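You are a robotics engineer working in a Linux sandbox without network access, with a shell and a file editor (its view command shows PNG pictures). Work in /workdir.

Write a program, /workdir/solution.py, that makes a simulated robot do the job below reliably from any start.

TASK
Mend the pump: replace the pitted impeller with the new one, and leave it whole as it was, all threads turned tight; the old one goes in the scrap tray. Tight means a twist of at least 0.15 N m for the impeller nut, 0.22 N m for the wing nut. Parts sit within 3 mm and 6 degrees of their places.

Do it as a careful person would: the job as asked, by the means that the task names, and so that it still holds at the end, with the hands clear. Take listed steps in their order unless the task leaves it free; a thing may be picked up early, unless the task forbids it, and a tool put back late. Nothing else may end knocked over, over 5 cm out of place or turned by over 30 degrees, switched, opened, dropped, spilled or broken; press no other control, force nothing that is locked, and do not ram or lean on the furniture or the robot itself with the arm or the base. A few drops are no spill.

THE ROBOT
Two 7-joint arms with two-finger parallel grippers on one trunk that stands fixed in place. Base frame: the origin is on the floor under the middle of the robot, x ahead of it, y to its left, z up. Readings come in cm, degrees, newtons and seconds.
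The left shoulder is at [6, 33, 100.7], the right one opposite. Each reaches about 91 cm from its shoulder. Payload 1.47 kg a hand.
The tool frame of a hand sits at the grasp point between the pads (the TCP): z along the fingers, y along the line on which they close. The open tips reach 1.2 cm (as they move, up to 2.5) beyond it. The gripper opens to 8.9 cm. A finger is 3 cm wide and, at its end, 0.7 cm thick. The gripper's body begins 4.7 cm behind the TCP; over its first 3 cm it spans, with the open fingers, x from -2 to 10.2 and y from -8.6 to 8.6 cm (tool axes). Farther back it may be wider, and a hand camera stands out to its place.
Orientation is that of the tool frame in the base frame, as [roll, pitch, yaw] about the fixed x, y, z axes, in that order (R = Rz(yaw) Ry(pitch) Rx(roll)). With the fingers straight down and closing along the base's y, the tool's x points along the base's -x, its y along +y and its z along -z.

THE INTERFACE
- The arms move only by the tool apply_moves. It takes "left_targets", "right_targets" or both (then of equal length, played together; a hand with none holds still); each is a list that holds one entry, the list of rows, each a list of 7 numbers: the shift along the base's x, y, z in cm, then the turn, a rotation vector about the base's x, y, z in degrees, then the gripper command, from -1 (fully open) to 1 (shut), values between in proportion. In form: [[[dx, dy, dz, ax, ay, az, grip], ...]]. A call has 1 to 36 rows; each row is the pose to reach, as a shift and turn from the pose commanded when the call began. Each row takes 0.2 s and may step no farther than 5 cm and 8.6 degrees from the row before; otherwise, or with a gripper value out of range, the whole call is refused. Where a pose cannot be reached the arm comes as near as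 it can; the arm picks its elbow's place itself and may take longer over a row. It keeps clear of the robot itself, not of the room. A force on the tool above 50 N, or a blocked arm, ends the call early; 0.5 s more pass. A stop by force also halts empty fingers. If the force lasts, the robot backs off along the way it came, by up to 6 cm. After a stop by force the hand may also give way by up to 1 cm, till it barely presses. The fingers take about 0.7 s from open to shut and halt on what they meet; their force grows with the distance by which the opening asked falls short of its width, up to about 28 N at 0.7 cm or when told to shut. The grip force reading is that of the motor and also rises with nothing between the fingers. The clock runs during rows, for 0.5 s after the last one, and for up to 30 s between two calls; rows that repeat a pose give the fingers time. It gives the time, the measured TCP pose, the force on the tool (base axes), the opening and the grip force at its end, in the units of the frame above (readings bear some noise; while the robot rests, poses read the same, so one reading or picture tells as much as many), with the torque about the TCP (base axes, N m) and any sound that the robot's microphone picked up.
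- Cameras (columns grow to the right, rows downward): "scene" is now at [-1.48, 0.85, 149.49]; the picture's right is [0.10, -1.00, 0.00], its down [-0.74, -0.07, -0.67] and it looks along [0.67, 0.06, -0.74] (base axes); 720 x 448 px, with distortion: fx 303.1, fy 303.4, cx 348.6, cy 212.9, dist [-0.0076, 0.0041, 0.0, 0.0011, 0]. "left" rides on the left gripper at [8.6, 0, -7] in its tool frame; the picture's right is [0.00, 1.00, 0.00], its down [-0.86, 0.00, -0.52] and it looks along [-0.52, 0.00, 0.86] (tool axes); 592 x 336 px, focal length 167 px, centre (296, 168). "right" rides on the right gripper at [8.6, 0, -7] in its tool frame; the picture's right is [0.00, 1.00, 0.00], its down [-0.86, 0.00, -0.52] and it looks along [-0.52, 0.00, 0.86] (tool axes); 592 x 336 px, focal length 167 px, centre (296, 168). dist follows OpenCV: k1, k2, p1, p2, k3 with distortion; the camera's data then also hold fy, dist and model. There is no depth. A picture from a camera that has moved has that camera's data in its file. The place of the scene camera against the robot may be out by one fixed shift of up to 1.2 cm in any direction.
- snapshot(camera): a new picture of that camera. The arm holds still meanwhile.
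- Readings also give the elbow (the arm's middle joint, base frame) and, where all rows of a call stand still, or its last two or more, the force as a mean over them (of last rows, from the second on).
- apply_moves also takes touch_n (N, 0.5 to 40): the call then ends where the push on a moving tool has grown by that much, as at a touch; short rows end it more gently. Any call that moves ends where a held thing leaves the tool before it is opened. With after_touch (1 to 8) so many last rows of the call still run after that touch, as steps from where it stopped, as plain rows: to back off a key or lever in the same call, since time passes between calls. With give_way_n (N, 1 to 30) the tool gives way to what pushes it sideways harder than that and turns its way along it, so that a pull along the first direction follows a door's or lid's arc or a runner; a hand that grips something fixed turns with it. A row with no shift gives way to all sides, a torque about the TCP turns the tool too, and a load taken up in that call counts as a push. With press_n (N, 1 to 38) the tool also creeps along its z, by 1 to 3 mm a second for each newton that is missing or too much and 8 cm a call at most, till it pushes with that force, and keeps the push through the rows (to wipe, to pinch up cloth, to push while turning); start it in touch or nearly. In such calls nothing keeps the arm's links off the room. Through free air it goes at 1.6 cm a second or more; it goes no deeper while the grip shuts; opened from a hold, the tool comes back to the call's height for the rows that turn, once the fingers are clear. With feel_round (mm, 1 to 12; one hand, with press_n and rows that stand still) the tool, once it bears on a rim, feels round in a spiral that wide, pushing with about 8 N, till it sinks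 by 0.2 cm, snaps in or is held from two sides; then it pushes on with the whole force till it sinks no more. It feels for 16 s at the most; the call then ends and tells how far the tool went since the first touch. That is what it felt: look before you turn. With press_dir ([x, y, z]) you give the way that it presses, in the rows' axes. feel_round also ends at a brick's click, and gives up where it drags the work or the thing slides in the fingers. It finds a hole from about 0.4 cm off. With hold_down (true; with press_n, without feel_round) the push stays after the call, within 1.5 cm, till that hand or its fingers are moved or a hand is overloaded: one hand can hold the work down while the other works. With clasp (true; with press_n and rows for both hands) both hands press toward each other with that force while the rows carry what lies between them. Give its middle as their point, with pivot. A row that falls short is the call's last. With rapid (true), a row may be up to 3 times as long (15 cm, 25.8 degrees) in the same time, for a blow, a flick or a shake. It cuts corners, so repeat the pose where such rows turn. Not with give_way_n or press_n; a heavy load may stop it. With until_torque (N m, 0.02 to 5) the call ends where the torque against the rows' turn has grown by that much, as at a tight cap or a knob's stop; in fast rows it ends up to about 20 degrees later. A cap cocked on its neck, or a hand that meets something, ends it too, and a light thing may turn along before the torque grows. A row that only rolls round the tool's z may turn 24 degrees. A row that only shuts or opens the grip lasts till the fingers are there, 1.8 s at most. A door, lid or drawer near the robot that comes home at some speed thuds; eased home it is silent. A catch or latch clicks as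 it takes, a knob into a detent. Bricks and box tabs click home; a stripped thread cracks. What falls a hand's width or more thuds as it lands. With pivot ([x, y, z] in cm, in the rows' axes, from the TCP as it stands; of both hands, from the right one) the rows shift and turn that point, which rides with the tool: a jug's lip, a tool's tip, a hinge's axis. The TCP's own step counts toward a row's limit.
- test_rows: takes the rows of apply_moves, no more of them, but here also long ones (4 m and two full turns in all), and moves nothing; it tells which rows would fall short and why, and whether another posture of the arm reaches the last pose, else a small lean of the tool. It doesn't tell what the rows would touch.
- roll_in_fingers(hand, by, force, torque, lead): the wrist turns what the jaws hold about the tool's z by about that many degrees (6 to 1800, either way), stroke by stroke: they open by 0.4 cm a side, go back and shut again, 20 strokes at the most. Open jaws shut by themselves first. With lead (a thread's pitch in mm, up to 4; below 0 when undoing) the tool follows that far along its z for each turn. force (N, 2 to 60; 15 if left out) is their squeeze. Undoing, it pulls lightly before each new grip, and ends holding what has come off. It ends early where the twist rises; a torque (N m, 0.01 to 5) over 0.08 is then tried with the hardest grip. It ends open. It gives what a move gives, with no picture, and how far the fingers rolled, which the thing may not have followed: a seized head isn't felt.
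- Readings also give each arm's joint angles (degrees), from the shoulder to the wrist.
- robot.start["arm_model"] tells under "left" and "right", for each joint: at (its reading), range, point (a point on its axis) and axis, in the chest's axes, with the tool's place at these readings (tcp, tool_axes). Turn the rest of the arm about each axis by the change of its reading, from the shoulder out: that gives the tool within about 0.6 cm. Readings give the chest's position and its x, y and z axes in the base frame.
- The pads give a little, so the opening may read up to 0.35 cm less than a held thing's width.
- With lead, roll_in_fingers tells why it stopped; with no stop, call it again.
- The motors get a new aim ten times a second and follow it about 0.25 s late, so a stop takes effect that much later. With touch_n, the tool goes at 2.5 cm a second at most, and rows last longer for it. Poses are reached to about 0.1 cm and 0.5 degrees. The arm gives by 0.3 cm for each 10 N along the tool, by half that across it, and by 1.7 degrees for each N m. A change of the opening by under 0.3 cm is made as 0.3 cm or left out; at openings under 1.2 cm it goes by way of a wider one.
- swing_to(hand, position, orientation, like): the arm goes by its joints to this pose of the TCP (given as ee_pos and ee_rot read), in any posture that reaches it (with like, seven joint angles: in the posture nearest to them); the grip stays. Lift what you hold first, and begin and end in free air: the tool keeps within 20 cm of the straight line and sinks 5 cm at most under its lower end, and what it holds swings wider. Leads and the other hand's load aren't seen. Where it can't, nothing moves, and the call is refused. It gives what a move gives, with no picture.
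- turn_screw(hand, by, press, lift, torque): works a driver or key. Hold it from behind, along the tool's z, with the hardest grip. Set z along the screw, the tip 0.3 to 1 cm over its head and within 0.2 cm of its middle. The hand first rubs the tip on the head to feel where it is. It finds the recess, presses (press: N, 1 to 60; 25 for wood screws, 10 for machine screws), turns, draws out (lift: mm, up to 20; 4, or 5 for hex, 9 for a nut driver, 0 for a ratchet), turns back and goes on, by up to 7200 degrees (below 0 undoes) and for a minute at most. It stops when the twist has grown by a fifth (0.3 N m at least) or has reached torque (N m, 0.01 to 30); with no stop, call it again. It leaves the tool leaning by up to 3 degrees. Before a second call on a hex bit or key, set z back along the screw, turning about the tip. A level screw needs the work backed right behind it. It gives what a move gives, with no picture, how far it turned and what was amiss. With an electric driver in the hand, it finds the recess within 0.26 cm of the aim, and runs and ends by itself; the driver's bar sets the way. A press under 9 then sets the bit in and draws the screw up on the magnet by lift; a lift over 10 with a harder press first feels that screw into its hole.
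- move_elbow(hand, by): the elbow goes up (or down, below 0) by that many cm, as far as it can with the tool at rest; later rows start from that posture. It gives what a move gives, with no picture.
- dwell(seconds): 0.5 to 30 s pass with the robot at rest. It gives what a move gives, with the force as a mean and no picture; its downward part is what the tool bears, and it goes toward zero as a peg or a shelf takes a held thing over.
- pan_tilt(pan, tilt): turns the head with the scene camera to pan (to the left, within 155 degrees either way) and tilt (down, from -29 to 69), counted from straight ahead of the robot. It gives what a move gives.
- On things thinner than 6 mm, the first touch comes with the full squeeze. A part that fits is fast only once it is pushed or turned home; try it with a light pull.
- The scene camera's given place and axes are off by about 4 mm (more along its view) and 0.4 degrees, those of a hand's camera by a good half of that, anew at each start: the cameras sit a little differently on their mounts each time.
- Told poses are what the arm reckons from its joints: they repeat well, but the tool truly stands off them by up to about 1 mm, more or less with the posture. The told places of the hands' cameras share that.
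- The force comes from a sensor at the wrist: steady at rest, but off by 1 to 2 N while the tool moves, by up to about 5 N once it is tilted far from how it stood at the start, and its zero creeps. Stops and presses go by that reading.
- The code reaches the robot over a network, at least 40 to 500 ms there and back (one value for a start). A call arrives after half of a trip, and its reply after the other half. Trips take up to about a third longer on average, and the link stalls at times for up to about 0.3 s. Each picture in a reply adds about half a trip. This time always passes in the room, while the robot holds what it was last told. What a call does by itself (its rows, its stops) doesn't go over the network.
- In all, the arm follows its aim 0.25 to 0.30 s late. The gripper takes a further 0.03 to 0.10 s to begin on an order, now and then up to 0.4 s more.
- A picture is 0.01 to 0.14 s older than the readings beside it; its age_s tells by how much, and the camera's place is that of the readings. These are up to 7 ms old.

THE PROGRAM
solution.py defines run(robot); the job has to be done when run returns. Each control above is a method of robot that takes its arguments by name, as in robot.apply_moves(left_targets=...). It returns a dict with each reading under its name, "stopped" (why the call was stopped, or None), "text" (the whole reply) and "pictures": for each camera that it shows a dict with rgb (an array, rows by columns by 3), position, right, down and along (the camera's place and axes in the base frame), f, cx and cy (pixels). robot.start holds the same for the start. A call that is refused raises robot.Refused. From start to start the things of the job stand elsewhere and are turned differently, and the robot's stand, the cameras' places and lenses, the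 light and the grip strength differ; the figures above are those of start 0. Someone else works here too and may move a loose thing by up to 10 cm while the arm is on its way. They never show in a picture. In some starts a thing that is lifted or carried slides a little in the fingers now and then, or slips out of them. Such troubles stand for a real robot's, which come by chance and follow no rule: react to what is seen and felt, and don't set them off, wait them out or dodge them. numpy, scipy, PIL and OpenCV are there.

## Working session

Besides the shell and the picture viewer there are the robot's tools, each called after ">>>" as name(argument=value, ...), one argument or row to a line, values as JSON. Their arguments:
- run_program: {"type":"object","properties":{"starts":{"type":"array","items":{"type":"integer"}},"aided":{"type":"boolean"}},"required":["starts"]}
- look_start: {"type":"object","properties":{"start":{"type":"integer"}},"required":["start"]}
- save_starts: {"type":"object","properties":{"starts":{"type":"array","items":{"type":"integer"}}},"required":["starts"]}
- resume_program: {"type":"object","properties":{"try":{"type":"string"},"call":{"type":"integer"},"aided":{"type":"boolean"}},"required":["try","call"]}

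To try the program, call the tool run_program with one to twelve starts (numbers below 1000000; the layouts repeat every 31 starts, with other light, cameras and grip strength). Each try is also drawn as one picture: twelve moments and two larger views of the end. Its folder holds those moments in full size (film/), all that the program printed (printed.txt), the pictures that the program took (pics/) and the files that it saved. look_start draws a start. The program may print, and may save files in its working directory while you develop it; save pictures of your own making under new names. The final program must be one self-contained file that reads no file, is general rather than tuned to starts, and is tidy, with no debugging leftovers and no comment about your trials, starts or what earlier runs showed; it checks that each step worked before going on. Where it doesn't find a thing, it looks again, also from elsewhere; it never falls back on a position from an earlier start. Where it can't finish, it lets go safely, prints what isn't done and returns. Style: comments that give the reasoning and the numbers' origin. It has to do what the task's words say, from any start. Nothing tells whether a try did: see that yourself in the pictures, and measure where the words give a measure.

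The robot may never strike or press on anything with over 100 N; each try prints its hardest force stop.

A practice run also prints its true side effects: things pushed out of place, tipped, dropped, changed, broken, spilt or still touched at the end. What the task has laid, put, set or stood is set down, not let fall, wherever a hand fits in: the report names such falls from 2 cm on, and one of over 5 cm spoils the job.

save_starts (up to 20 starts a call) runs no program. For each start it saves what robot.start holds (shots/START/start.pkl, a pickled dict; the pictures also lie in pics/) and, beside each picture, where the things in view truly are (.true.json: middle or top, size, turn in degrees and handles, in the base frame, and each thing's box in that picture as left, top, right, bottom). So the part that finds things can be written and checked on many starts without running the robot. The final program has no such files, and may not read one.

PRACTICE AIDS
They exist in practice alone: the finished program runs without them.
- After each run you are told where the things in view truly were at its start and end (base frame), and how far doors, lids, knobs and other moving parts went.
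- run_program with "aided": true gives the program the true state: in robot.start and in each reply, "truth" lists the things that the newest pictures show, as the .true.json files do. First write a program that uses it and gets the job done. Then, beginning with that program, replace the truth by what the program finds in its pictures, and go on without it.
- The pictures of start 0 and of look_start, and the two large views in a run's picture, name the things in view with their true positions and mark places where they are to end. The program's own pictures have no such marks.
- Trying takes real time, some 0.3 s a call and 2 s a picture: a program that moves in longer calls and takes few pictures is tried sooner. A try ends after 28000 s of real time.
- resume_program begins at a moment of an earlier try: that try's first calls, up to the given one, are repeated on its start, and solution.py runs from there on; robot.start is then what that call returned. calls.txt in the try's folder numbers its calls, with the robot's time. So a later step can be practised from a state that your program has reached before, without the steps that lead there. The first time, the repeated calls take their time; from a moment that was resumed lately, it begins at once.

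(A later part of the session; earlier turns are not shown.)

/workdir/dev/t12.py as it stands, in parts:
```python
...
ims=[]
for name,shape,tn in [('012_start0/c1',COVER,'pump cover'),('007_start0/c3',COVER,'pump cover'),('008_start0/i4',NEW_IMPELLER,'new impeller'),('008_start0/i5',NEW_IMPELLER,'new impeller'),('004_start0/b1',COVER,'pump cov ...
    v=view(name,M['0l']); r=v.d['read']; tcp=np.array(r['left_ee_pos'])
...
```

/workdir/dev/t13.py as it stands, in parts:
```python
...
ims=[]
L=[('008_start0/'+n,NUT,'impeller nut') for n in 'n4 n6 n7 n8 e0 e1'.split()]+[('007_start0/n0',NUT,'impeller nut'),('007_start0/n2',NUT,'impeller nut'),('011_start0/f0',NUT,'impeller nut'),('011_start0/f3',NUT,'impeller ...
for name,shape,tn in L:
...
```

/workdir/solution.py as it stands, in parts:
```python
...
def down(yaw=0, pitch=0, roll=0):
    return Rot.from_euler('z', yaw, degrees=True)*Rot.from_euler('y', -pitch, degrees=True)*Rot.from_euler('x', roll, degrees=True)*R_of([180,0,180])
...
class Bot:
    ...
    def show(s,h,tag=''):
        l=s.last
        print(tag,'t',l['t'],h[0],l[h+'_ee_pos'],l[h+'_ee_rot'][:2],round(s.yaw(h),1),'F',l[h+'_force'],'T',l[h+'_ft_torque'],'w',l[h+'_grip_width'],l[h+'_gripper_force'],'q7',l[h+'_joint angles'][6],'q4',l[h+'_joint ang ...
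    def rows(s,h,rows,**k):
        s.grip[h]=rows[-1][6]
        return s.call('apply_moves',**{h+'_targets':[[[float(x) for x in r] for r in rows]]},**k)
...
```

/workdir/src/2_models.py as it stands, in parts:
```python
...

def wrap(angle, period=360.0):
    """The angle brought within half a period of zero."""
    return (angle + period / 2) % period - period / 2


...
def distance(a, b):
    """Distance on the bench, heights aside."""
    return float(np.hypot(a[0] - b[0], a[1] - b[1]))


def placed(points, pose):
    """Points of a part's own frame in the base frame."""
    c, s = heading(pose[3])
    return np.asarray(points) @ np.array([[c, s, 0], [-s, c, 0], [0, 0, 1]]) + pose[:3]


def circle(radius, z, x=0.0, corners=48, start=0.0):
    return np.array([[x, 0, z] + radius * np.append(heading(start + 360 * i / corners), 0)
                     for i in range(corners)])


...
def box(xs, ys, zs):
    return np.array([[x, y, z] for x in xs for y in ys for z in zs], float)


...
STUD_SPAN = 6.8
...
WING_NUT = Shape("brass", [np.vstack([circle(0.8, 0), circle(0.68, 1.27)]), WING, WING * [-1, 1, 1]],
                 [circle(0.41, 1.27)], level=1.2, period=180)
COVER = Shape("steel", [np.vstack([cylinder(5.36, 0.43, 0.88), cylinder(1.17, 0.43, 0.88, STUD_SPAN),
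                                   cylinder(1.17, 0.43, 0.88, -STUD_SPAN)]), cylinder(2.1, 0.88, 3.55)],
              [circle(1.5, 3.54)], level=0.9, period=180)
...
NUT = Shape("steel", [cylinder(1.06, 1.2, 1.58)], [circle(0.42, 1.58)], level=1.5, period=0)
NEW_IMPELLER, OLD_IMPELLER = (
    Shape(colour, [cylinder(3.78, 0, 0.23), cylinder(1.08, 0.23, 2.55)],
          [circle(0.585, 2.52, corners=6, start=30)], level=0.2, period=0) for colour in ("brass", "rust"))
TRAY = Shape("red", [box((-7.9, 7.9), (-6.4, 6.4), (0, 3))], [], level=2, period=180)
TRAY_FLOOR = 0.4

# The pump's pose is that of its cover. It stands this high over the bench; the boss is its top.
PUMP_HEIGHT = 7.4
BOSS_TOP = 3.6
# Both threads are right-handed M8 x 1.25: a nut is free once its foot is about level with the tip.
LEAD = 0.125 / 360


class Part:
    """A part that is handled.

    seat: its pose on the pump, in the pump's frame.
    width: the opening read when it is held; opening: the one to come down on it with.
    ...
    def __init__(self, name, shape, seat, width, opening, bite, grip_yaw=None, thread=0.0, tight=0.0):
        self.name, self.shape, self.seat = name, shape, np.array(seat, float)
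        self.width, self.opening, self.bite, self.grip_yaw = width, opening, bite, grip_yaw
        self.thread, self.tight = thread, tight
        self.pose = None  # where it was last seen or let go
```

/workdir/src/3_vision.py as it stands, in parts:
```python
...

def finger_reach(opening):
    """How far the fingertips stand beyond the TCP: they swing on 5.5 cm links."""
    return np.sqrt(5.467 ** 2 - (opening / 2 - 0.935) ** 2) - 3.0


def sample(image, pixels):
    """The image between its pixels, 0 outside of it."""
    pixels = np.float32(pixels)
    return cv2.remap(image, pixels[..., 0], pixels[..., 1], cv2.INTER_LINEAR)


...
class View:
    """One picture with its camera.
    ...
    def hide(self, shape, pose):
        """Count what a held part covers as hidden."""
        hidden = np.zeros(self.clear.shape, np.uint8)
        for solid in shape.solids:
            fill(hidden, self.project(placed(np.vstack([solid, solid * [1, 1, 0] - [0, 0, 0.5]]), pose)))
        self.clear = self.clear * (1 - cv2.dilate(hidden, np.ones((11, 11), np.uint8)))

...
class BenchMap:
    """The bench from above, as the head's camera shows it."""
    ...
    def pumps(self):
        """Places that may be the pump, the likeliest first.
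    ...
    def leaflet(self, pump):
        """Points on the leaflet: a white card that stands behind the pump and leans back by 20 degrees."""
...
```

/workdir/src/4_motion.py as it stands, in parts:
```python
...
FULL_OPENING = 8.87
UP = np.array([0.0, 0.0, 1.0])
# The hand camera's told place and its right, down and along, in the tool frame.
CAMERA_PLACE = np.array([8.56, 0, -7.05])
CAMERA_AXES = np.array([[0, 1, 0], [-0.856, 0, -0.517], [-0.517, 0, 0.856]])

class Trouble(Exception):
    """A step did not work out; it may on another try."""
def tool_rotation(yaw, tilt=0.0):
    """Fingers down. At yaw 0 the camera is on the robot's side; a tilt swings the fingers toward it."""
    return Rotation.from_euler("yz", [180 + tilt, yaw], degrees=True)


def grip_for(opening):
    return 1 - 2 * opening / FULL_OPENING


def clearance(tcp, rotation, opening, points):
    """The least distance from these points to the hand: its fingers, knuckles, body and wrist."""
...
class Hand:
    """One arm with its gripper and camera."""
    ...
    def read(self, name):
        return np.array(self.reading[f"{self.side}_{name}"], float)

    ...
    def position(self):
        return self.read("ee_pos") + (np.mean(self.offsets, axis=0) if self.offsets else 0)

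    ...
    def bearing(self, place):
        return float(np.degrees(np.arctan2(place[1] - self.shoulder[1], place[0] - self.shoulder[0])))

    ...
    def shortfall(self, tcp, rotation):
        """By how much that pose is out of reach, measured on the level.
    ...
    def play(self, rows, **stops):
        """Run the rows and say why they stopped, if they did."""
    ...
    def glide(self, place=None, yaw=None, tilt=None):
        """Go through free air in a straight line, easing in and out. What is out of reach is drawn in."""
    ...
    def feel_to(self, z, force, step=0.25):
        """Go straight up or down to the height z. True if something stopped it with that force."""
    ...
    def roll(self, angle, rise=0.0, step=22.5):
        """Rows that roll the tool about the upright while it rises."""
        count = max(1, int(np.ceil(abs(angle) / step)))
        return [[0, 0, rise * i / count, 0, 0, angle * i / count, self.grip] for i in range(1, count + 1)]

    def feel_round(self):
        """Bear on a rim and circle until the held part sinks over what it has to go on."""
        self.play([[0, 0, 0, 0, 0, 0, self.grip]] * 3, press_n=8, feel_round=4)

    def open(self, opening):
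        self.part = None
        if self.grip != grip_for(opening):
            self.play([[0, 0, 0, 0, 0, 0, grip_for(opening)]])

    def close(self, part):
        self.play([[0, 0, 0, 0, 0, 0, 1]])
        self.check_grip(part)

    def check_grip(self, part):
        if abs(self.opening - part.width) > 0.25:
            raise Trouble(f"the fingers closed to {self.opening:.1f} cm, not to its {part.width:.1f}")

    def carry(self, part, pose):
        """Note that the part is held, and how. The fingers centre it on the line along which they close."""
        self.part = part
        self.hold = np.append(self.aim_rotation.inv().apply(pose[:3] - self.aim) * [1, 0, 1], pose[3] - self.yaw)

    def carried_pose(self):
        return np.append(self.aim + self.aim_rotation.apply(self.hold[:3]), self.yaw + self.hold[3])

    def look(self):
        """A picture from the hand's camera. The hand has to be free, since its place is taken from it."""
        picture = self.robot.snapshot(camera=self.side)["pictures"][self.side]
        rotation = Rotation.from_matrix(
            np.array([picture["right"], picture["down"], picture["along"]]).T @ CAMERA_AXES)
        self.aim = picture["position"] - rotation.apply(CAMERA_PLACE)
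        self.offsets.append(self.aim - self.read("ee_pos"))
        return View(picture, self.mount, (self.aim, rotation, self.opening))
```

```bash
cd /workdir; python3 - <<'E'
s=open('src/2_models.py').read()
s=s.replace('''        self.pose = None  # where it was last seen or let go
''','''        self.pose = None  # where it was last seen or let go

    def grasp_point(self, foot, rotation):
        """The TCP for taking it there. The corner of a tilted finger, 1.5 cm off its middle, dips."""
        along = rotation.apply(UP)
        return foot[:3] + UP * (self.bite + 1.5 * np.hypot(*along[:2])) - finger_reach(self.width) * along
''')
s=s.replace('''def wrap(angle''','''UP = np.array([0.0, 0.0, 1.0])


def wrap(angle''',1)
s=s.replace('''def circle(radius''','''def finger_reach(opening):
    """How far the fingertips stand beyond the TCP: they swing on 5.5 cm links."""
    return np.sqrt(5.467 ** 2 - (opening / 2 - 0.935) ** 2) - 3.0


def circle(radius''',1)
s=s.replace('''TRAY_FLOOR = 0.4
''','''TRAY_FLOOR = 0.4
TRAY_RIM = np.vstack([box((-8, 8), np.linspace(-6.5, 6.5, 11), (3,)), box(np.linspace(-8, 8, 13), (-6.5, 6.5), (3,))])
''')
s=s.replace('''BOSS_TOP = 3.6
''','''BOSS_TOP = 3.6
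STUD_TOP = 1.75
# Points on the pump's body, for keeping clear: housing, ears, studs, the spout or the junction box
# on either side, and the foot plate.
PUMP_BODY = np.vstack([circle(5.6, 0.5), box(np.linspace(-8.7, 8.7, 13), (-1.2, 1.2), (0.5,)),
                       box((-STUD_SPAN, 0, STUD_SPAN), (0,), (STUD_TOP,)),
                       box(np.linspace(-3.2, 3.2, 5), (-7.9, -6.7, 6.7, 7.9), (-0.2,)),
                       box(np.linspace(-6.2, 6.2, 9), np.linspace(-6.2, 6.2, 9), (-6.2,))])
''')
open('src/2_models.py','w').write(s)
s=open('src/3_vision.py').read()
a=s.index('def finger_reach'); b=s.index('def sample(')
open('src/3_vision.py','w').write(s[:a]+s[b:])
s=open('src/4_motion.py').read()
s=s.replace("UP = np.array([0.0, 0.0, 1.0])\n","")
open('src/4_motion.py','w').write(s)
E
cat > src/5_job.py <<'E'


# ----------------------------------------------------------------------------------------------
# The job
# ----------------------------------------------------------------------------------------------

# A workbench's usual height. It only serves to aim the first look; the true one is felt.
USUAL_BENCH = 74.0
# With the TCP this high over the bench, the fingers and what they hold pass over the pump.
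TRAVEL = 15.5
# Leaning the fingers outward adds about 0.4 cm of reach for each degree.
TILTS = (0, 5, 10, 15, 20, 25)
# The arm gives by this much under about 5 N: a pull that tells a free nut from one that is held.
PULL = 0.5
TRIES = 6


class Job:
    def __init__(self, robot):
        self.robot = robot
        self.hands = [Hand(robot, "left"), Hand(robot, "right")]
        self.hand = self.hands[0]  # the one at work
        self.wing_nuts = [Part("wing nut", WING_NUT, (x, 0, 0.9, 0), width=1.6, opening=4.6, bite=0.3,
                               grip_yaw=0, thread=0.81, tight=0.22) for x in (-STUD_SPAN, STUD_SPAN)]
        self.cover = Part("cover", COVER, (0, 0, 0, 0), width=4.22, opening=5.5, bite=1.66, grip_yaw=90)
        self.nut = Part("impeller nut", NUT, (0, 0, 1, 0), width=2.2, opening=3.4, bite=0.3, thread=0.65, tight=0.15)
        self.old = Part("pitted impeller", OLD_IMPELLER, (0, 0, -1.6, 0), width=2.2, opening=3.8, bite=1.24)
        self.new = Part("new impeller", NEW_IMPELLER, (0, 0, -1.6, 0), width=2.2, opening=3.8, bite=1.24)
        self.parts = [*self.wing_nuts, self.cover, self.nut, self.old, self.new]
        self.bench = USUAL_BENCH
        self.pump = self.tray = None
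        self.leaflet = np.empty((0, 3))

    def run(self):
        steps = [("find the pump, the tray and the new impeller", self.survey, None),
                 *[("take off a wing nut", self.take_off, nut) for nut in self.wing_nuts],
                 ("take off the cover", self.take_off, self.cover),
                 ("see how the impeller sits on its shaft", self.read_shaft, None),
                 ("take off the impeller nut", self.take_off, self.nut),
                 ("put the pitted impeller in the scrap tray", self.scrap, self.old),
                 ("fit the new impeller", self.put_on, self.new),
                 ("tighten the impeller nut", self.screw_on, self.nut),
                 ("fit the cover", self.put_on, self.cover),
                 *[("tighten a wing nut", self.screw_on, nut) for nut in self.wing_nuts]]
        while steps and self.insist(*steps[0]):
            steps.pop(0)
        self.let_go()
        for hand in self.hands:
            self.rest(hand)
        print("Not done: " + "; ".join(step[0] for step in steps) + "." if steps else "The pump is mended.")

    def insist(self, name, step, part):
        """Try a step until it has worked. After a trouble the part is set down and looked for anew."""
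        for attempt in range(TRIES):
            try:
                if attempt:
                    self.let_go()
                if attempt and part:
                    self.search(part)
                step(part) if part else step()
                return True
            except (Trouble, self.robot.Refused) as trouble:
                print(f"Trouble in the step '{name}': {trouble}.")
        return False

    def let_go(self):
        """Leave the working hand empty and high, with nothing let fall."""
        hand, part = self.hand, self.hand.part
        try:
            if part:
                self.park(hand, part)
        except Trouble:
            if hand.part:
                hand.feel_to(self.bench + 2, 5)
        hand.open(max(3.4, part.opening if part else hand.opening + 1.2 * (hand.grip == 1)))
        self.rise(hand)

    # Getting about ----------------------------------------------------------------------------

    def rise(self, hand):
        if hand.aim[2] < self.bench + TRAVEL - 0.3:
            hand.glide([*hand.aim[:2], self.bench + TRAVEL])

    def rest(self, hand):
        """In front of its shoulder the hand is out of the other's way and out of the head's view."""
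        if not hand.resting:
            self.rise(hand)
            place = hand.shoulder + [34, 5 * hand.sign, 2]
            hand.glide(place, hand.bearing(place) + np.clip(hand.yaw - hand.bearing(hand.aim), 30, 330), 0)
            hand.resting = True

    def travel(self, hand, place, yaw=None, tilt=0, height=TRAVEL):
        """Go over a place. Without a yaw the wrist stays as it is, unless it is near its stop."""
        for other in self.hands:
            if other is not hand:
                self.rest(other)
        self.hand = hand
        self.rise(hand)
        if yaw is None:
            yaw = hand.bearing(place) + np.clip(hand.yaw - hand.bearing(hand.aim), 40, 320)
        hand.glide([place[0], place[1], self.bench + height], yaw, tilt)

    def nearest(self, place, hands=None):
        return min(hands or self.hands, key=lambda hand: distance(hand.shoulder, place))

    def seat(self, part, hand=None):
        """The part's pose on the pump, for fine work as that hand has measured it."""
        pump = hand.pump if hand else self.pump
        return np.append(placed(part.seat[:3], pump), pump[3] + part.seat[3])

    def fitters(self, part):
        """The hands that can work upright over the part's seat, the nearest first."""
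        seat = self.seat(part)
        hands = sorted((hand for hand in self.hands if hand.pump is not None),
                       key=lambda hand: distance(hand.shoulder, seat))
        over = np.append(seat[:2], self.bench + TRAVEL)
        return hands[:1] + [hand for hand in hands[1:] if hand.shortfall(over, tool_rotation(0)) <= 0]

    def on_pump(self, part):
        return distance(part.pose, self.seat(part)) < 1 and part.pose[2] > self.bench + 3

    def in_tray(self, place):
        offset = Rotation.from_euler("z", -self.tray[3], degrees=True).apply([*(place[:2] - self.tray[:2]), 0])
        return abs(offset[0]) < 7 and abs(offset[1]) < 5.5

    def others(self, part):
        return [other for other in self.parts if other is not part and other.pose is not None]

    def stance(self, hand, part, foot, tilts=(0,), least=0.4):
        """The best TCP, yaw and tilt for taking or leaving the part there, or None if there is none.

        It has to be within reach and keep the hand at least that far from everything else. Room
        counts up to 3 cm; a tilt, a long turn and a wrist near its stop count against it.
        """
        points = np.vstack([placed(PUMP_BODY, self.pump), placed(TRAY_RIM, self.tray), self.leaflet,
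                            *[placed(np.vstack(other.shape.solids), other.pose) for other in self.others(part)]])
        free = hand.part is part or part.grip_yaw is None
        found = []
        for tilt in tilts:
            for yaw in hand.yaws(foot, hand.yaw, 15) if free else hand.yaws(foot, foot[3] + part.grip_yaw, 180):
                rotation = tool_rotation(yaw, tilt)
                tcp = foot[:3] - rotation.apply(hand.hold[:3]) if hand.part else part.grasp_point(foot, rotation)
                wrist = abs(yaw - hand.bearing(foot) - 180)
                if hand.shortfall(tcp + 4 * UP, rotation) > 0 or (tilt > 1 and wrist > 70):
                    continue
                gap = min(clearance(tcp + up * UP, rotation, part.opening, points) for up in (0, 3, 6))
                if gap >= least:
                    merit = min(gap, 3) - tilt / 10 - abs(yaw - hand.yaw) / 400 - max(0, wrist - 130) / 40
                    found.append((merit, tcp, yaw, tilt))
        return max(found, key=lambda entry: entry[0])[1:] if found else None

    # Finding things ---------------------------------------------------------------------------

    def overview(self):
        return View(self.robot.snapshot(camera="scene")["pictures"]["scene"])

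    def overviews(self):
        """Pictures from the head with the arms aside: as it stands, then turned this way and that."""
        for hand in self.hands:
            self.rest(hand)
        yield self.overview()
        for pan in (-25, 25, 0):
            self.robot.pan_tilt(pan=pan, tilt=48)
            yield self.overview()

    def survey(self):
        for view in self.overviews():
            bench = BenchMap(view, self.bench)
            if self.pump is None and not any(self.measure_pump(place) for place in bench.pumps()[:2]):
                continue
            middle = np.array([*self.pump[:2], self.bench, 0])
            self.leaflet = BenchMap(view, self.bench).leaflet(middle)
            score, pose = match(view, TRAY, middle, 50)
            if score > 0.4:
                self.tray = pose
                score, pose = match(view, NEW_IMPELLER, middle, 50)
                if score > 0.4:
                    self.new.pose = pose
                else:
                    self.search(self.new)
                return
        raise Trouble("the pump or the tray is not to be seen")

    def measure_pump(self, place):
        """Find the pump's cover near that place, feel its height and measure it with each arm that is needed."""
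        hand = self.nearest(place)
        self.travel(hand, place, height=24)
        view = hand.look()
        _, pose = max((match(view, COVER, np.array([*place, self.bench + PUMP_HEIGHT + up, 90]), 8)
                       for up in (-6, -3, 0, 3, 6)), key=lambda found: found[0])
        pose, quality, _ = fit([view], COVER, pose, [1, 1, 2, 8])
        if quality < 0.4:
            return False
        self.bench = pose[2] - PUMP_HEIGHT
        views = self.look_round(hand, pose)
        pose, _, _ = fit(views, COVER, pose, [1, 1, 1, 5], hand.mount)
        # A camera can't tell its own height on the hand from the pump's, so the fingertips feel for the boss.
        hand.open(3.0)
        level = pose[2] + BOSS_TOP + finger_reach(3.0)
        hand.glide([*pose[:2], level + 1.5])
        if not hand.feel_to(level - 1.2, 3):
            raise Trouble("the fingers did not meet the cover")
        pose[2] = hand.aim[2] - finger_reach(hand.opening) - BOSS_TOP
        self.bench = pose[2] - PUMP_HEIGHT
        self.calibrate(hand, views, pose, 0.0)
        for nut in self.wing_nuts:
            other = self.nearest(placed(nut.seat[:3], pose))
            if other.pump is None:
                self.calibrate(other, self.look_round(other, pose), hand.pump, 0.05)
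        self.pump = hand.pump
        for part in self.others(self.new) or self.parts[:-1]:
            part.pose = self.seat(part)
        return True

    def look_round(self, hand, pose):
        """Views from four sides. A camera's error turns with the wrist, the pump does not."""
        hand.open(FULL_OPENING)
        turns = sorted((45, 135, 225, 315), reverse=bool(hand.yaw - hand.bearing(hand.aim) > 180))
        views = []
        for turn in turns:
            self.travel(hand, pose, hand.bearing(pose) + turn, height=TRAVEL + 0.5)
            views.append(hand.look())
        return views

    def calibrate(self, hand, views, pose, height_error):
        pose, quality, mount = fit(views, COVER, pose, [0.5, 0.5, height_error, 3], hand.mount)
        if quality < 0.5:
            raise Trouble("the views of the cover do not agree")
        hand.pump, hand.mount = pose, mount

    def read_shaft(self):
        """The shaft's six sides are hidden, but the old impeller's vanes tell how they lie."""
        hand = self.fitters(self.old)[0]
        seat = self.seat(self.old, hand)
        views = []
        for turn in sorted((70, 160), key=lambda turn: abs(hand.bearing(seat) + turn - hand.yaw)):
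            self.travel(hand, seat, hand.bearing(seat) + turn)
            views.append(hand.look())
        yaw, score = vane_yaw(views, seat)
        if score < 1.2:
            raise Trouble("its vanes are not to be made out")
        self.old.seat[3] = self.new.seat[3] = yaw - hand.pump[3]

    def taken(self, part):
        """Places on the bench where something else stands that might be taken for the part."""
        return [(self.pump, 6.5)] + [(other.pose, other.shape.radius) for other in self.others(part)
                                     if other.shape.colour == part.shape.colour and not self.on_pump(other)]

    def sight(self, view, part, near, radius):
        """The part's pose if the view shows it standing within radius of near, else None."""
        low = near[2] < self.bench + 1
        score, pose = match(view, part.shape, near, radius, self.taken(part) if low else ())
        if score < 0.2:
            return None
        if low:
            pose[2] = self.bench + TRAY_FLOOR * self.in_tray(pose)
        pose, quality, _ = fit([view], part.shape, pose, [0.5, 0.5, 0 if low else 0.3, 8 * bool(part.shape.period)])
        return pose if quality > 0.4 else None

    def resight(self, hand, part, radius):
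        """See the part again. Gives how far it is from where it was thought to be."""
        pose = self.sight(hand.look(), part, part.pose, radius)
        if pose is None:
            raise Trouble("it is not where it was")
        moved, part.pose = distance(pose, part.pose), pose
        return moved

    def search(self, part):
        """Look for a part: under the hand, on its seat, where the head sees its like, then all over."""
        yaw = 0 if part.pose is None else part.pose[3]
        for hand, place in self.haunts(part, yaw):
            self.travel(hand, place)
            hand.open(FULL_OPENING)
            view = hand.look()
            levels = [(np.array([*hand.aim[:2], self.bench, yaw]), 13)]
            if hand.pump is not None and distance(hand.aim, self.seat(part)) < 2:
                seat = np.append(self.seat(part, hand)[:3], yaw)
                levels = [(seat + [0, 0, up, 0], 0.4) for up in (0, 0.8, 1.6)] + levels
            for near, radius in levels:
                pose = self.sight(view, part, near, radius)
                if pose is not None:
                    part.pose = pose
                    return
        raise Trouble("it is not to be found")

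    def haunts(self, part, yaw):
        if not self.hand.resting:
            yield self.hand, self.hand.aim
        yield self.fitters(part)[0], self.seat(part)
        view, avoid = next(self.overviews()), self.taken(part)
        for _ in range(3):
            _, pose = match(view, part.shape, np.array([*self.pump[:2], self.bench, yaw]), 40, avoid)
            avoid.append((pose, 8))
            yield self.nearest(pose), pose
        for y in (-48, -32, -16, 0, 16, 32, 48):
            for x in (-10, 4) if y % 32 else (4, -10):
                place = self.pump[:2] + [x, y]
                yield self.nearest(place), place

    # Taking and leaving loose parts -----------------------------------------------------------

    def pick_up(self, hand, part, tilts=(0,)):
        """Take a loose part. Someone may move it meanwhile, so it is seen again at each stage of the way."""
        for _ in range(4):
            stance = self.stance(hand, part, part.pose, tilts)
            if stance is None:
                break
            tcp, yaw, tilt = stance
            self.travel(hand, tcp, yaw, tilt)
            hand.open(part.opening)
            if self.resight(hand, part, 13) > 1.5:
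                continue
            # Down to where the tips are still over every part, then by feel, then a last small correction.
            for up, radius, slack in ((4.5, 13, 0.8), (0, 3, 0.5), (None, 0, 0)):
                if part.grip_yaw is not None:
                    yaw += wrap(part.pose[3] + part.grip_yaw - yaw, 180)
                tcp = part.grasp_point(part.pose, tool_rotation(yaw, tilt))
                hand.glide(tcp + UP * (0 if up is None else 4.5), yaw)
                if up is None:
                    hand.close(part)
                    hand.carry(part, part.pose)
                    self.rise(hand)
                    return
                if (up == 0 and hand.feel_to(tcp[2], 6, step=0.45)) or self.resight(hand, part, radius) > slack:
                    break
        raise Trouble("the hand found no way to it")

    def fetch(self, part, hands):
        """Get a loose part into one of these hands, held upright. If none gets at it, it is brought nearer."""
        hand = next((hand for hand in hands if self.stance(hand, part, part.pose)), None)
        if hand is None:
            able = [hand for hand in self.hands if self.stance(hand, part, part.pose, TILTS)]
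            helper, hand = self.nearest(part.pose, able), hands[0]
            self.pick_up(helper, part, TILTS)
            self.park(helper, part, hand)
        self.pick_up(hand, part)
        return hand

    def park(self, hand, part, taker=None):
        """Set the held part on the nearest bare spot of the bench from which the taker can get it."""
        self.rise(hand)
        bench = BenchMap(self.overview(), self.bench)
        places = bench.places[::3, ::3].reshape(-1, 2)
        room = bench.room(places)
        # The head's picture is off by up to 2 cm, and may miss small parts or those behind the arm.
        for pose, radius in [(self.pump, 8.7), *[(other.pose, other.shape.radius + 2) for other in self.others(part)]]:
            room = np.minimum(room, np.linalg.norm(places - pose[:2], axis=1) - radius)
        for margin in (3, 2, 1):
            spots = places[room >= part.shape.radius + margin]
            for spot in sorted(spots, key=lambda spot: distance(spot, hand.aim) + 0.3 * distance(spot, hand.shoulder)):
                foot = np.array([*spot, self.bench, 0])
                if (taker or hand).shortfall(foot[:3] + 8 * UP, tool_rotation(0)) > -2:
                    continue
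                stance = self.stance(hand, part, foot, (hand.tilt,), least=0.8 * margin)
                if stance and (not taker or self.stance(taker, part, foot, least=0.6 * margin)):
                    return self.set_down(hand, part, stance, self.bench)
        raise Trouble("there is no room to set it down")

    def set_down(self, hand, part, stance, floor):
        tcp, yaw, tilt = stance
        self.travel(hand, tcp, yaw, tilt)
        hand.glide(tcp + 4.5 * UP)
        # The force reading wavers by 2 N on the move, so an early stop is tried again, harder. A part that
        # has slid in the fingers lands a little early; anything that could be in the way is higher than that.
        if all(hand.feel_to(tcp[2] - 0.6, force) and hand.aim[2] > tcp[2] + 1.4 for force in (2.5, 5)):
            raise Trouble("something is in the way")
        part.pose = hand.carried_pose()
        part.pose[2] = floor
        hand.open(part.opening)
        hand.glide(hand.aim + 5 * UP)
        self.resight(hand, part, 4)

    # Taking the pump apart --------------------------------------------------------------------

    def grasp_on_pump(self, hand, part, wrist):
        """Close on a part that is on its seat or thread, with the wrist as near as may be to that angle."""
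        seat = self.seat(part, hand)
        yaw = hand.bearing(seat) + wrist
        if part.grip_yaw is not None:
            yaw += wrap(part.pose[3] + part.grip_yaw - yaw, 180)
        self.travel(hand, seat, yaw)
        hand.open(part.opening)
        self.resight(hand, part, 0.5)
        if part.grip_yaw is not None:
            yaw += wrap(part.pose[3] + part.grip_yaw - yaw, 180)
        # Sight gives the height only roughly; a part that is about down is quite down.
        height = seat[2] if part.pose[2] < seat[2] + 0.3 else part.pose[2]
        part.pose = np.array([*seat[:2], height, part.pose[3]])
        tcp = part.grasp_point(part.pose, tool_rotation(yaw))
        hand.glide([*tcp[:2], min(hand.aim[2], tcp[2] + 3.5)], yaw)
        if hand.feel_to(tcp[2], 6, step=0.45) and hand.aim[2] > tcp[2] + 0.4:
            raise Trouble("the fingers met something on the way down")
        hand.close(part)

    def lift_off(self, hand, part):
        """Draw a part straight up until it is clear of the studs and the shaft."""
        if part.thread:
            self.grasp_on_pump(hand, part, 140 if part.grip_yaw is not None else 60)
            self.unscrew(hand, part)
        else:
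            self.grasp_on_pump(hand, part, np.clip(hand.yaw - hand.bearing(hand.aim), 120, 240))
            hand.carry(part, part.pose)
            if hand.feel_to(hand.aim[2] + self.pump[2] + STUD_TOP + 0.5 - part.pose[2], 20, step=0.45):
                hand.part = None
                raise Trouble("it sticks")
        self.rise(hand)

    def regrip(self, hand, part, angle):
        """Let go of a nut, roll back by that angle and take it again where its thread has brought it."""
        shift = part.grasp_point(part.pose, tool_rotation(0)) - hand.aim
        wide = grip_for(part.opening)
        hand.play([[0, 0, 0, 0, 0, 0, wide], [*shift, 0, 0, 0, wide],
                   *[[*shift, *row[3:6], wide] for row in hand.roll(angle)], [*shift, 0, 0, angle, 1]])
        hand.check_grip(part)

    def unscrew(self, hand, part):
        """Undo a nut stroke by stroke, pulling lightly in each: when the hand comes up, the nut is free."""
        seat = self.seat(part, hand)
        sweep = 240 if part.grip_yaw is None else 180
        for _ in range(round(part.thread / LEAD / sweep) + 10):
            angle = min(sweep, hand.bearing(seat) + 300 - hand.yaw)
            before = hand.position[2]
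            hand.play(hand.roll(angle, angle * LEAD + PULL))
            part.pose[2] = min(part.pose[2] + angle * LEAD, seat[2] + part.thread)
            part.pose[3] += angle
            if hand.position[2] - before - angle * LEAD > 0.4 * PULL:
                hand.carry(part, part.pose + [0, 0, PULL, 0])
                if not hand.feel_to(hand.aim[2] + 1.2, 6):
                    return
                hand.part = None
            self.regrip(hand, part, -sweep)
        raise Trouble("it does not come off its thread")

    def take_off(self, part):
        if self.on_pump(part):
            hand = self.fitters(part)[0]
            self.lift_off(hand, part)
            self.park(hand, part)

    def tray_stance(self, hand, part):
        """How to set the held impeller in the tray: in its middle, or off it by what room there is."""
        for tilts in ((0,), TILTS if hand is self.nearest(self.tray) else TILTS[:3]):
            for share in (0, 0.5, 1):
                feet = placed(box((-2.6, 2.6), (-1.1, 1.1), (0,)) * share + TRAY_FLOOR * UP, self.tray)
                foot = min(feet, key=lambda foot: distance(foot, hand.shoulder))
                stance = self.stance(hand, part, foot, tilts, least=0.8)
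                if stance:
                    return stance
        return None

    def scrap(self, part):
        if self.on_pump(part):
            hand = self.nearest(self.tray, self.fitters(part))
            self.lift_off(hand, part)
        elif self.in_tray(part.pose):
            return
        else:
            hand = self.fetch(part, [self.nearest(self.tray)])
        for _ in range(5):
            stance = self.tray_stance(hand, part)
            if stance is None and hand is not self.nearest(self.tray):
                self.park(hand, part, self.nearest(self.tray))
                return self.scrap(part)
            if stance is None:
                raise Trouble("the tray is out of reach")
            # The tray is loose too: it has to be where it was when the hand has come over it.
            self.travel(hand, *stance)
            view = hand.look()
            view.hide(part.shape, hand.carried_pose())
            score, pose = match(view, TRAY, self.tray, 14)
            if score < 0.4:
                score, pose = match(self.overview(), TRAY, self.tray, 40)
            if score < 0.4:
                raise Trouble("the tray is not to be seen")
            moved, self.tray = distance(pose, self.tray), pose
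            stance = self.tray_stance(hand, part)
            if moved < 2 and stance:
                self.set_down(hand, part, stance, self.bench + TRAY_FLOOR)
                if self.in_tray(part.pose):
                    return
                break
        raise Trouble("it is not in the tray")

    # Putting it together ----------------------------------------------------------------------

    def measure_hold(self, hand, part):
        """See how the part lies in the fingers now: it may have slid."""
        view, pose = hand.look(), hand.carried_pose()
        seen, quality, _ = fit([view], part.shape, pose, [0.15, 0.05, 0.4, 5 * bool(part.shape.period)])
        if quality > 0.4:
            pose = seen
        elif not part.thread:
            raise Trouble("it sits askew in the fingers")
        if part is self.new:
            pose[3], score = vane_yaw([view], pose)
            if score < 1.2:
                raise Trouble("its vanes are not to be made out")
        hand.carry(part, pose)

    def offer(self, hand, part, yaw):
        """Bring the held part just over its stud or shaft. Gives the TCP's height when it is seated."""
        seat = self.seat(part, hand)
        tcp = seat[:3] - tool_rotation(yaw).apply(hand.hold[:3])
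        hand.glide([*tcp[:2], tcp[2] - seat[2] + hand.pump[2] + STUD_TOP + 0.8], yaw, 0)
        return tcp[2]

    def put_on(self, part):
        """Fit the cover over its studs or the impeller on its shaft."""
        if self.on_pump(part):
            hand = self.fitters(part)[0]
            self.lift_off(hand, part)
        else:
            hand = self.fetch(part, self.fitters(part))
        seat = self.seat(part, hand)
        # The cover goes back the way round that it was; the impeller fits in six ways.
        yaws = hand.yaws(seat, seat[3] - hand.hold[3], 60 if part is self.new else 360)
        if not len(yaws):
            yaws = hand.yaws(seat, seat[3] - hand.hold[3], 180)
        self.travel(hand, seat, min(yaws, key=lambda yaw: abs(yaw - hand.yaw) + abs(yaw - hand.bearing(seat) - 180)))
        for _ in range(3):
            self.measure_hold(hand, part)
            yaw = hand.yaw + wrap(seat[3] - hand.carried_pose()[3], 60)
            level = self.offer(hand, part, yaw)
            hand.feel_to(level - 0.3, 6)
            if hand.aim[2] > level + 0.3:
                hand.feel_round()
                hand.glide(tilt=0)
                hand.feel_to(level - 0.3, 6)
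            if hand.aim[2] < level + 0.3:
                part.pose = seat
                return self.inspect(hand, part)
            hand.feel_to(self.bench + TRAVEL, 20, step=0.45)
        raise Trouble("it does not go down")

    def catch_thread(self, hand, part):
        """Set the held nut on its stud and turn it under a light push until a pull no longer lifts it."""
        seat = self.seat(part, hand)
        yaw = hand.bearing(seat) + 300
        self.travel(hand, seat, yaw)
        for attempt in range(4):
            self.measure_hold(hand, part)
            level = self.offer(hand, part, yaw)
            if not hand.feel_to(level + part.thread - 0.6, 3, step=0.15):
                raise Trouble("it did not meet its stud")
            if attempt:
                hand.feel_round()
            hand.play(hand.roll(-240, -0.1 - 240 * LEAD))
            part.pose = np.array([*seat[:2], seat[2] + part.thread - 0.1 - 240 * LEAD, hand.carried_pose()[3]])
            before = hand.position[2]
            hand.play(hand.roll(0, 0.1 + PULL))
            if hand.position[2] - before < 0.6 * PULL:
                hand.part = None
                hand.glide(hand.aim - PULL * UP, tilt=0)
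                return
            hand.glide(hand.aim + 1.5 * UP, tilt=0)
            hand.glide(yaw=yaw)
        raise Trouble("its thread does not catch")

    def tighten(self, hand, part):
        """Turn on in small steps, reading the twist at rest, up to 1.45 times that asked. Gives the most reached."""
        hand.open(part.opening)
        zero, most = hand.read("ft_torque")[2], 0.0
        self.regrip(hand, part, 180 * (hand.yaw - hand.bearing(hand.aim) < 140))
        for _ in range(20):
            hand.play(hand.roll(-4, step=2))
            part.pose[3] -= 4
            most = max(most, hand.read("ft_torque")[2] - zero)
            if most >= 1.45 * part.tight:
                break
        return most

    def screw_on(self, part):
        if self.on_pump(part):
            hand = self.fitters(part)[0]
            self.grasp_on_pump(hand, part, 220)
        else:
            hand = self.fetch(part, self.fitters(part))
            self.catch_thread(hand, part)
        seat = self.seat(part, hand)
        sweep = 240 if part.grip_yaw is None else 180
        for _ in range(round(part.thread / LEAD / sweep) + 8):
            if hand.yaw - hand.bearing(seat) < 140:
                self.regrip(hand, part, min(sweep, hand.bearing(seat) + 320 - hand.yaw))
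            yaw = hand.yaw
            angle = max(-sweep, hand.bearing(seat) + 60 - yaw)
            # Fast rows overrun a stop by up to 20 degrees, so the last two turns go slowly.
            step = 10 if part.pose[2] < seat[2] + 720 * LEAD else 22.5
            stopped = hand.play(hand.roll(angle, angle * LEAD, step), until_torque=0.08)
            part.pose[2] = max(seat[2], part.pose[2] + (hand.yaw - yaw) * LEAD)
            part.pose[3] += hand.yaw - yaw
            if stopped and self.tighten(hand, part) >= part.tight + 0.02:
                return self.inspect(hand, part)
        raise Trouble("it does not come tight")

    def inspect(self, hand, part):
        """Let go of a fitted part and see that it is down on its seat."""
        seat = self.seat(part, hand)
        hand.open(part.opening)
        hand.glide(hand.aim + 3.5 * UP)
        view = hand.look()
        _, pose = match(view, part.shape, np.append(seat[:3], part.pose[3]), 0.1)
        pose[:2] = seat[:2]
        part.pose, quality, _ = fit([view], part.shape, pose, [0.03, 0.03, 0.5, 8 * bool(part.shape.period)])
        if quality < 0.35 or abs(part.pose[2] - seat[2]) > 0.3:
            raise Trouble("it is not down on its seat")


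def run(robot):
    Job(robot).run()
E
cat > dev/hook.py <<'E'


# ---- development hook ----
import pickle as _pk, traceback as _tb, inspect as _ins, sys as _sys
np.set_printoptions(precision=2, suppress=True, linewidth=220)
_S = {"n": 0, "calls": 0, "truth": None, "t": 0, "seen": {}, "depth": 0}
def _stack():
    return ">".join(f.function for f in _ins.stack()[::-1] if f.function in vars(Job) and f.function not in ("run", "insist"))
def _truth(reply):
    for x in reply.get("truth") or []:
        if "centre" in x and x["name"] != "leaflet":
            key = (x["name"], tuple(x["centre"]), x["yaw"], x["tilt"])
            if key not in _S["seen"]:
                _S["seen"][key] = 1
                print("            T", x["name"], x["centre"][:2], "foot", x["foot_top_z"][0], "yaw", x["yaw"], "tilt", x["tilt"])
class _Robot:
    def __init__(s, r): s.r = r; s.start = r.start; s.Refused = r.Refused; _truth(r.start)
    def apply_moves(s, **k):
        r = s.r.apply_moves(**k); _S["calls"] += 1; _S["t"] = r["t"]
        h = "left" if "left_targets" in k else "right"; rows = k[h + "_targets"][0]
        o = {a: b for a, b in k.items() if "targets" not in a}
        ex = " OUT:" + r["text"].split("out of reach")[1][:160] if "out of reach" in r["text"] else ""
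        print(f"  #{_S['calls']} {r['t']:.0f} {_stack()[-44:]} {h[0]} n{len(rows)} {np.array(rows[-1])[[0,1,2,5]]} {o or ''} -> {r[h+'_ee_pos']} {r[h+'_ee_rot']} F{r[h+'_force']} Tz {r[h+'_ft_torque'][2]} w {r[h+'_grip_width']} g {r[h+'_gripper_force']} q7 {r[h+'_joint angles'][6]}", (r["stopped"] or "")[:90], ex)
        _truth(r); return r
    def snapshot(s, **k):
        r = s.r.snapshot(**k); _S["calls"] += 1; _S["truth"] = r.get("truth"); _truth(r); return r
    def pan_tilt(s, **k): _S["calls"] += 1; return s.r.pan_tilt(**k)
_vi = View.__init__
def _view(self, picture, mount=np.zeros(6), hand=None):
    _vi(self, picture, mount, hand); _S["n"] += 1; self.id = _S["n"]
    p = {k: v for k, v in picture.items() if k != "rgb"}; p["png"] = cv2.imencode(".png", picture["rgb"])[1].tobytes()
    _pk.dump({"pic": p, "mount": np.array(mount), "hand": hand and (np.array(hand[0]), hand[1].as_quat(), hand[2]), "truth": _S["truth"], "where": _stack()}, open(f"v{self.id:03d}.pkl", "wb"))
    print(f"  #{_S['calls']} VIEW {self.id} {_stack()}")
View.__init__ = _view
def _name(shape): return next(k for k, v in globals().items() if v is shape)
_m, _f, _v = match, fit, vane_yaw
def match(view, shape, near, radius, avoid=()):
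    r = _m(view, shape, near, radius, avoid); print(f"      match v{view.id} {_name(shape)} near {np.array(near)} r{radius} -> {r[0]:.2f} {r[1]}"); return r
def fit(views, shape, pose, freedom, mount=None):
    r = _f(views, shape, pose, freedom, mount); print(f"      fit v{views[0].id} {_name(shape)} from {np.array(pose)} -> {r[0]} q {r[1]:.2f}", r[2] if mount is not None else ""); return r
def vane_yaw(views, pose):
    r = _v(views, pose); print(f"      vanes v{views[0].id} -> {r[0]:.1f} {r[1]:.2f}"); return r
def run(robot):
    try:
        Job(_Robot(robot)).run()
    except Exception:
        print("CRASH", _tb.format_exc())
    print("END t", _S["t"])
E
cat > build.sh <<'E'
#!/bin/bash
# build.sh [debug]
cd /workdir; cat src/[1-9]_*.py > solution.py; [ "$1" = debug ] && cat dev/hook.py >> solution.py; python3 -m pyflakes solution.py 2>/dev/null; python3 -c "import ast;ast.parse(open('/workdir/solution.py').read())"; wc -l solution.py
E
chmod +x build.sh; ./build.sh debug; python3 -c "import solution"
```

```text
1316 solution.py
```

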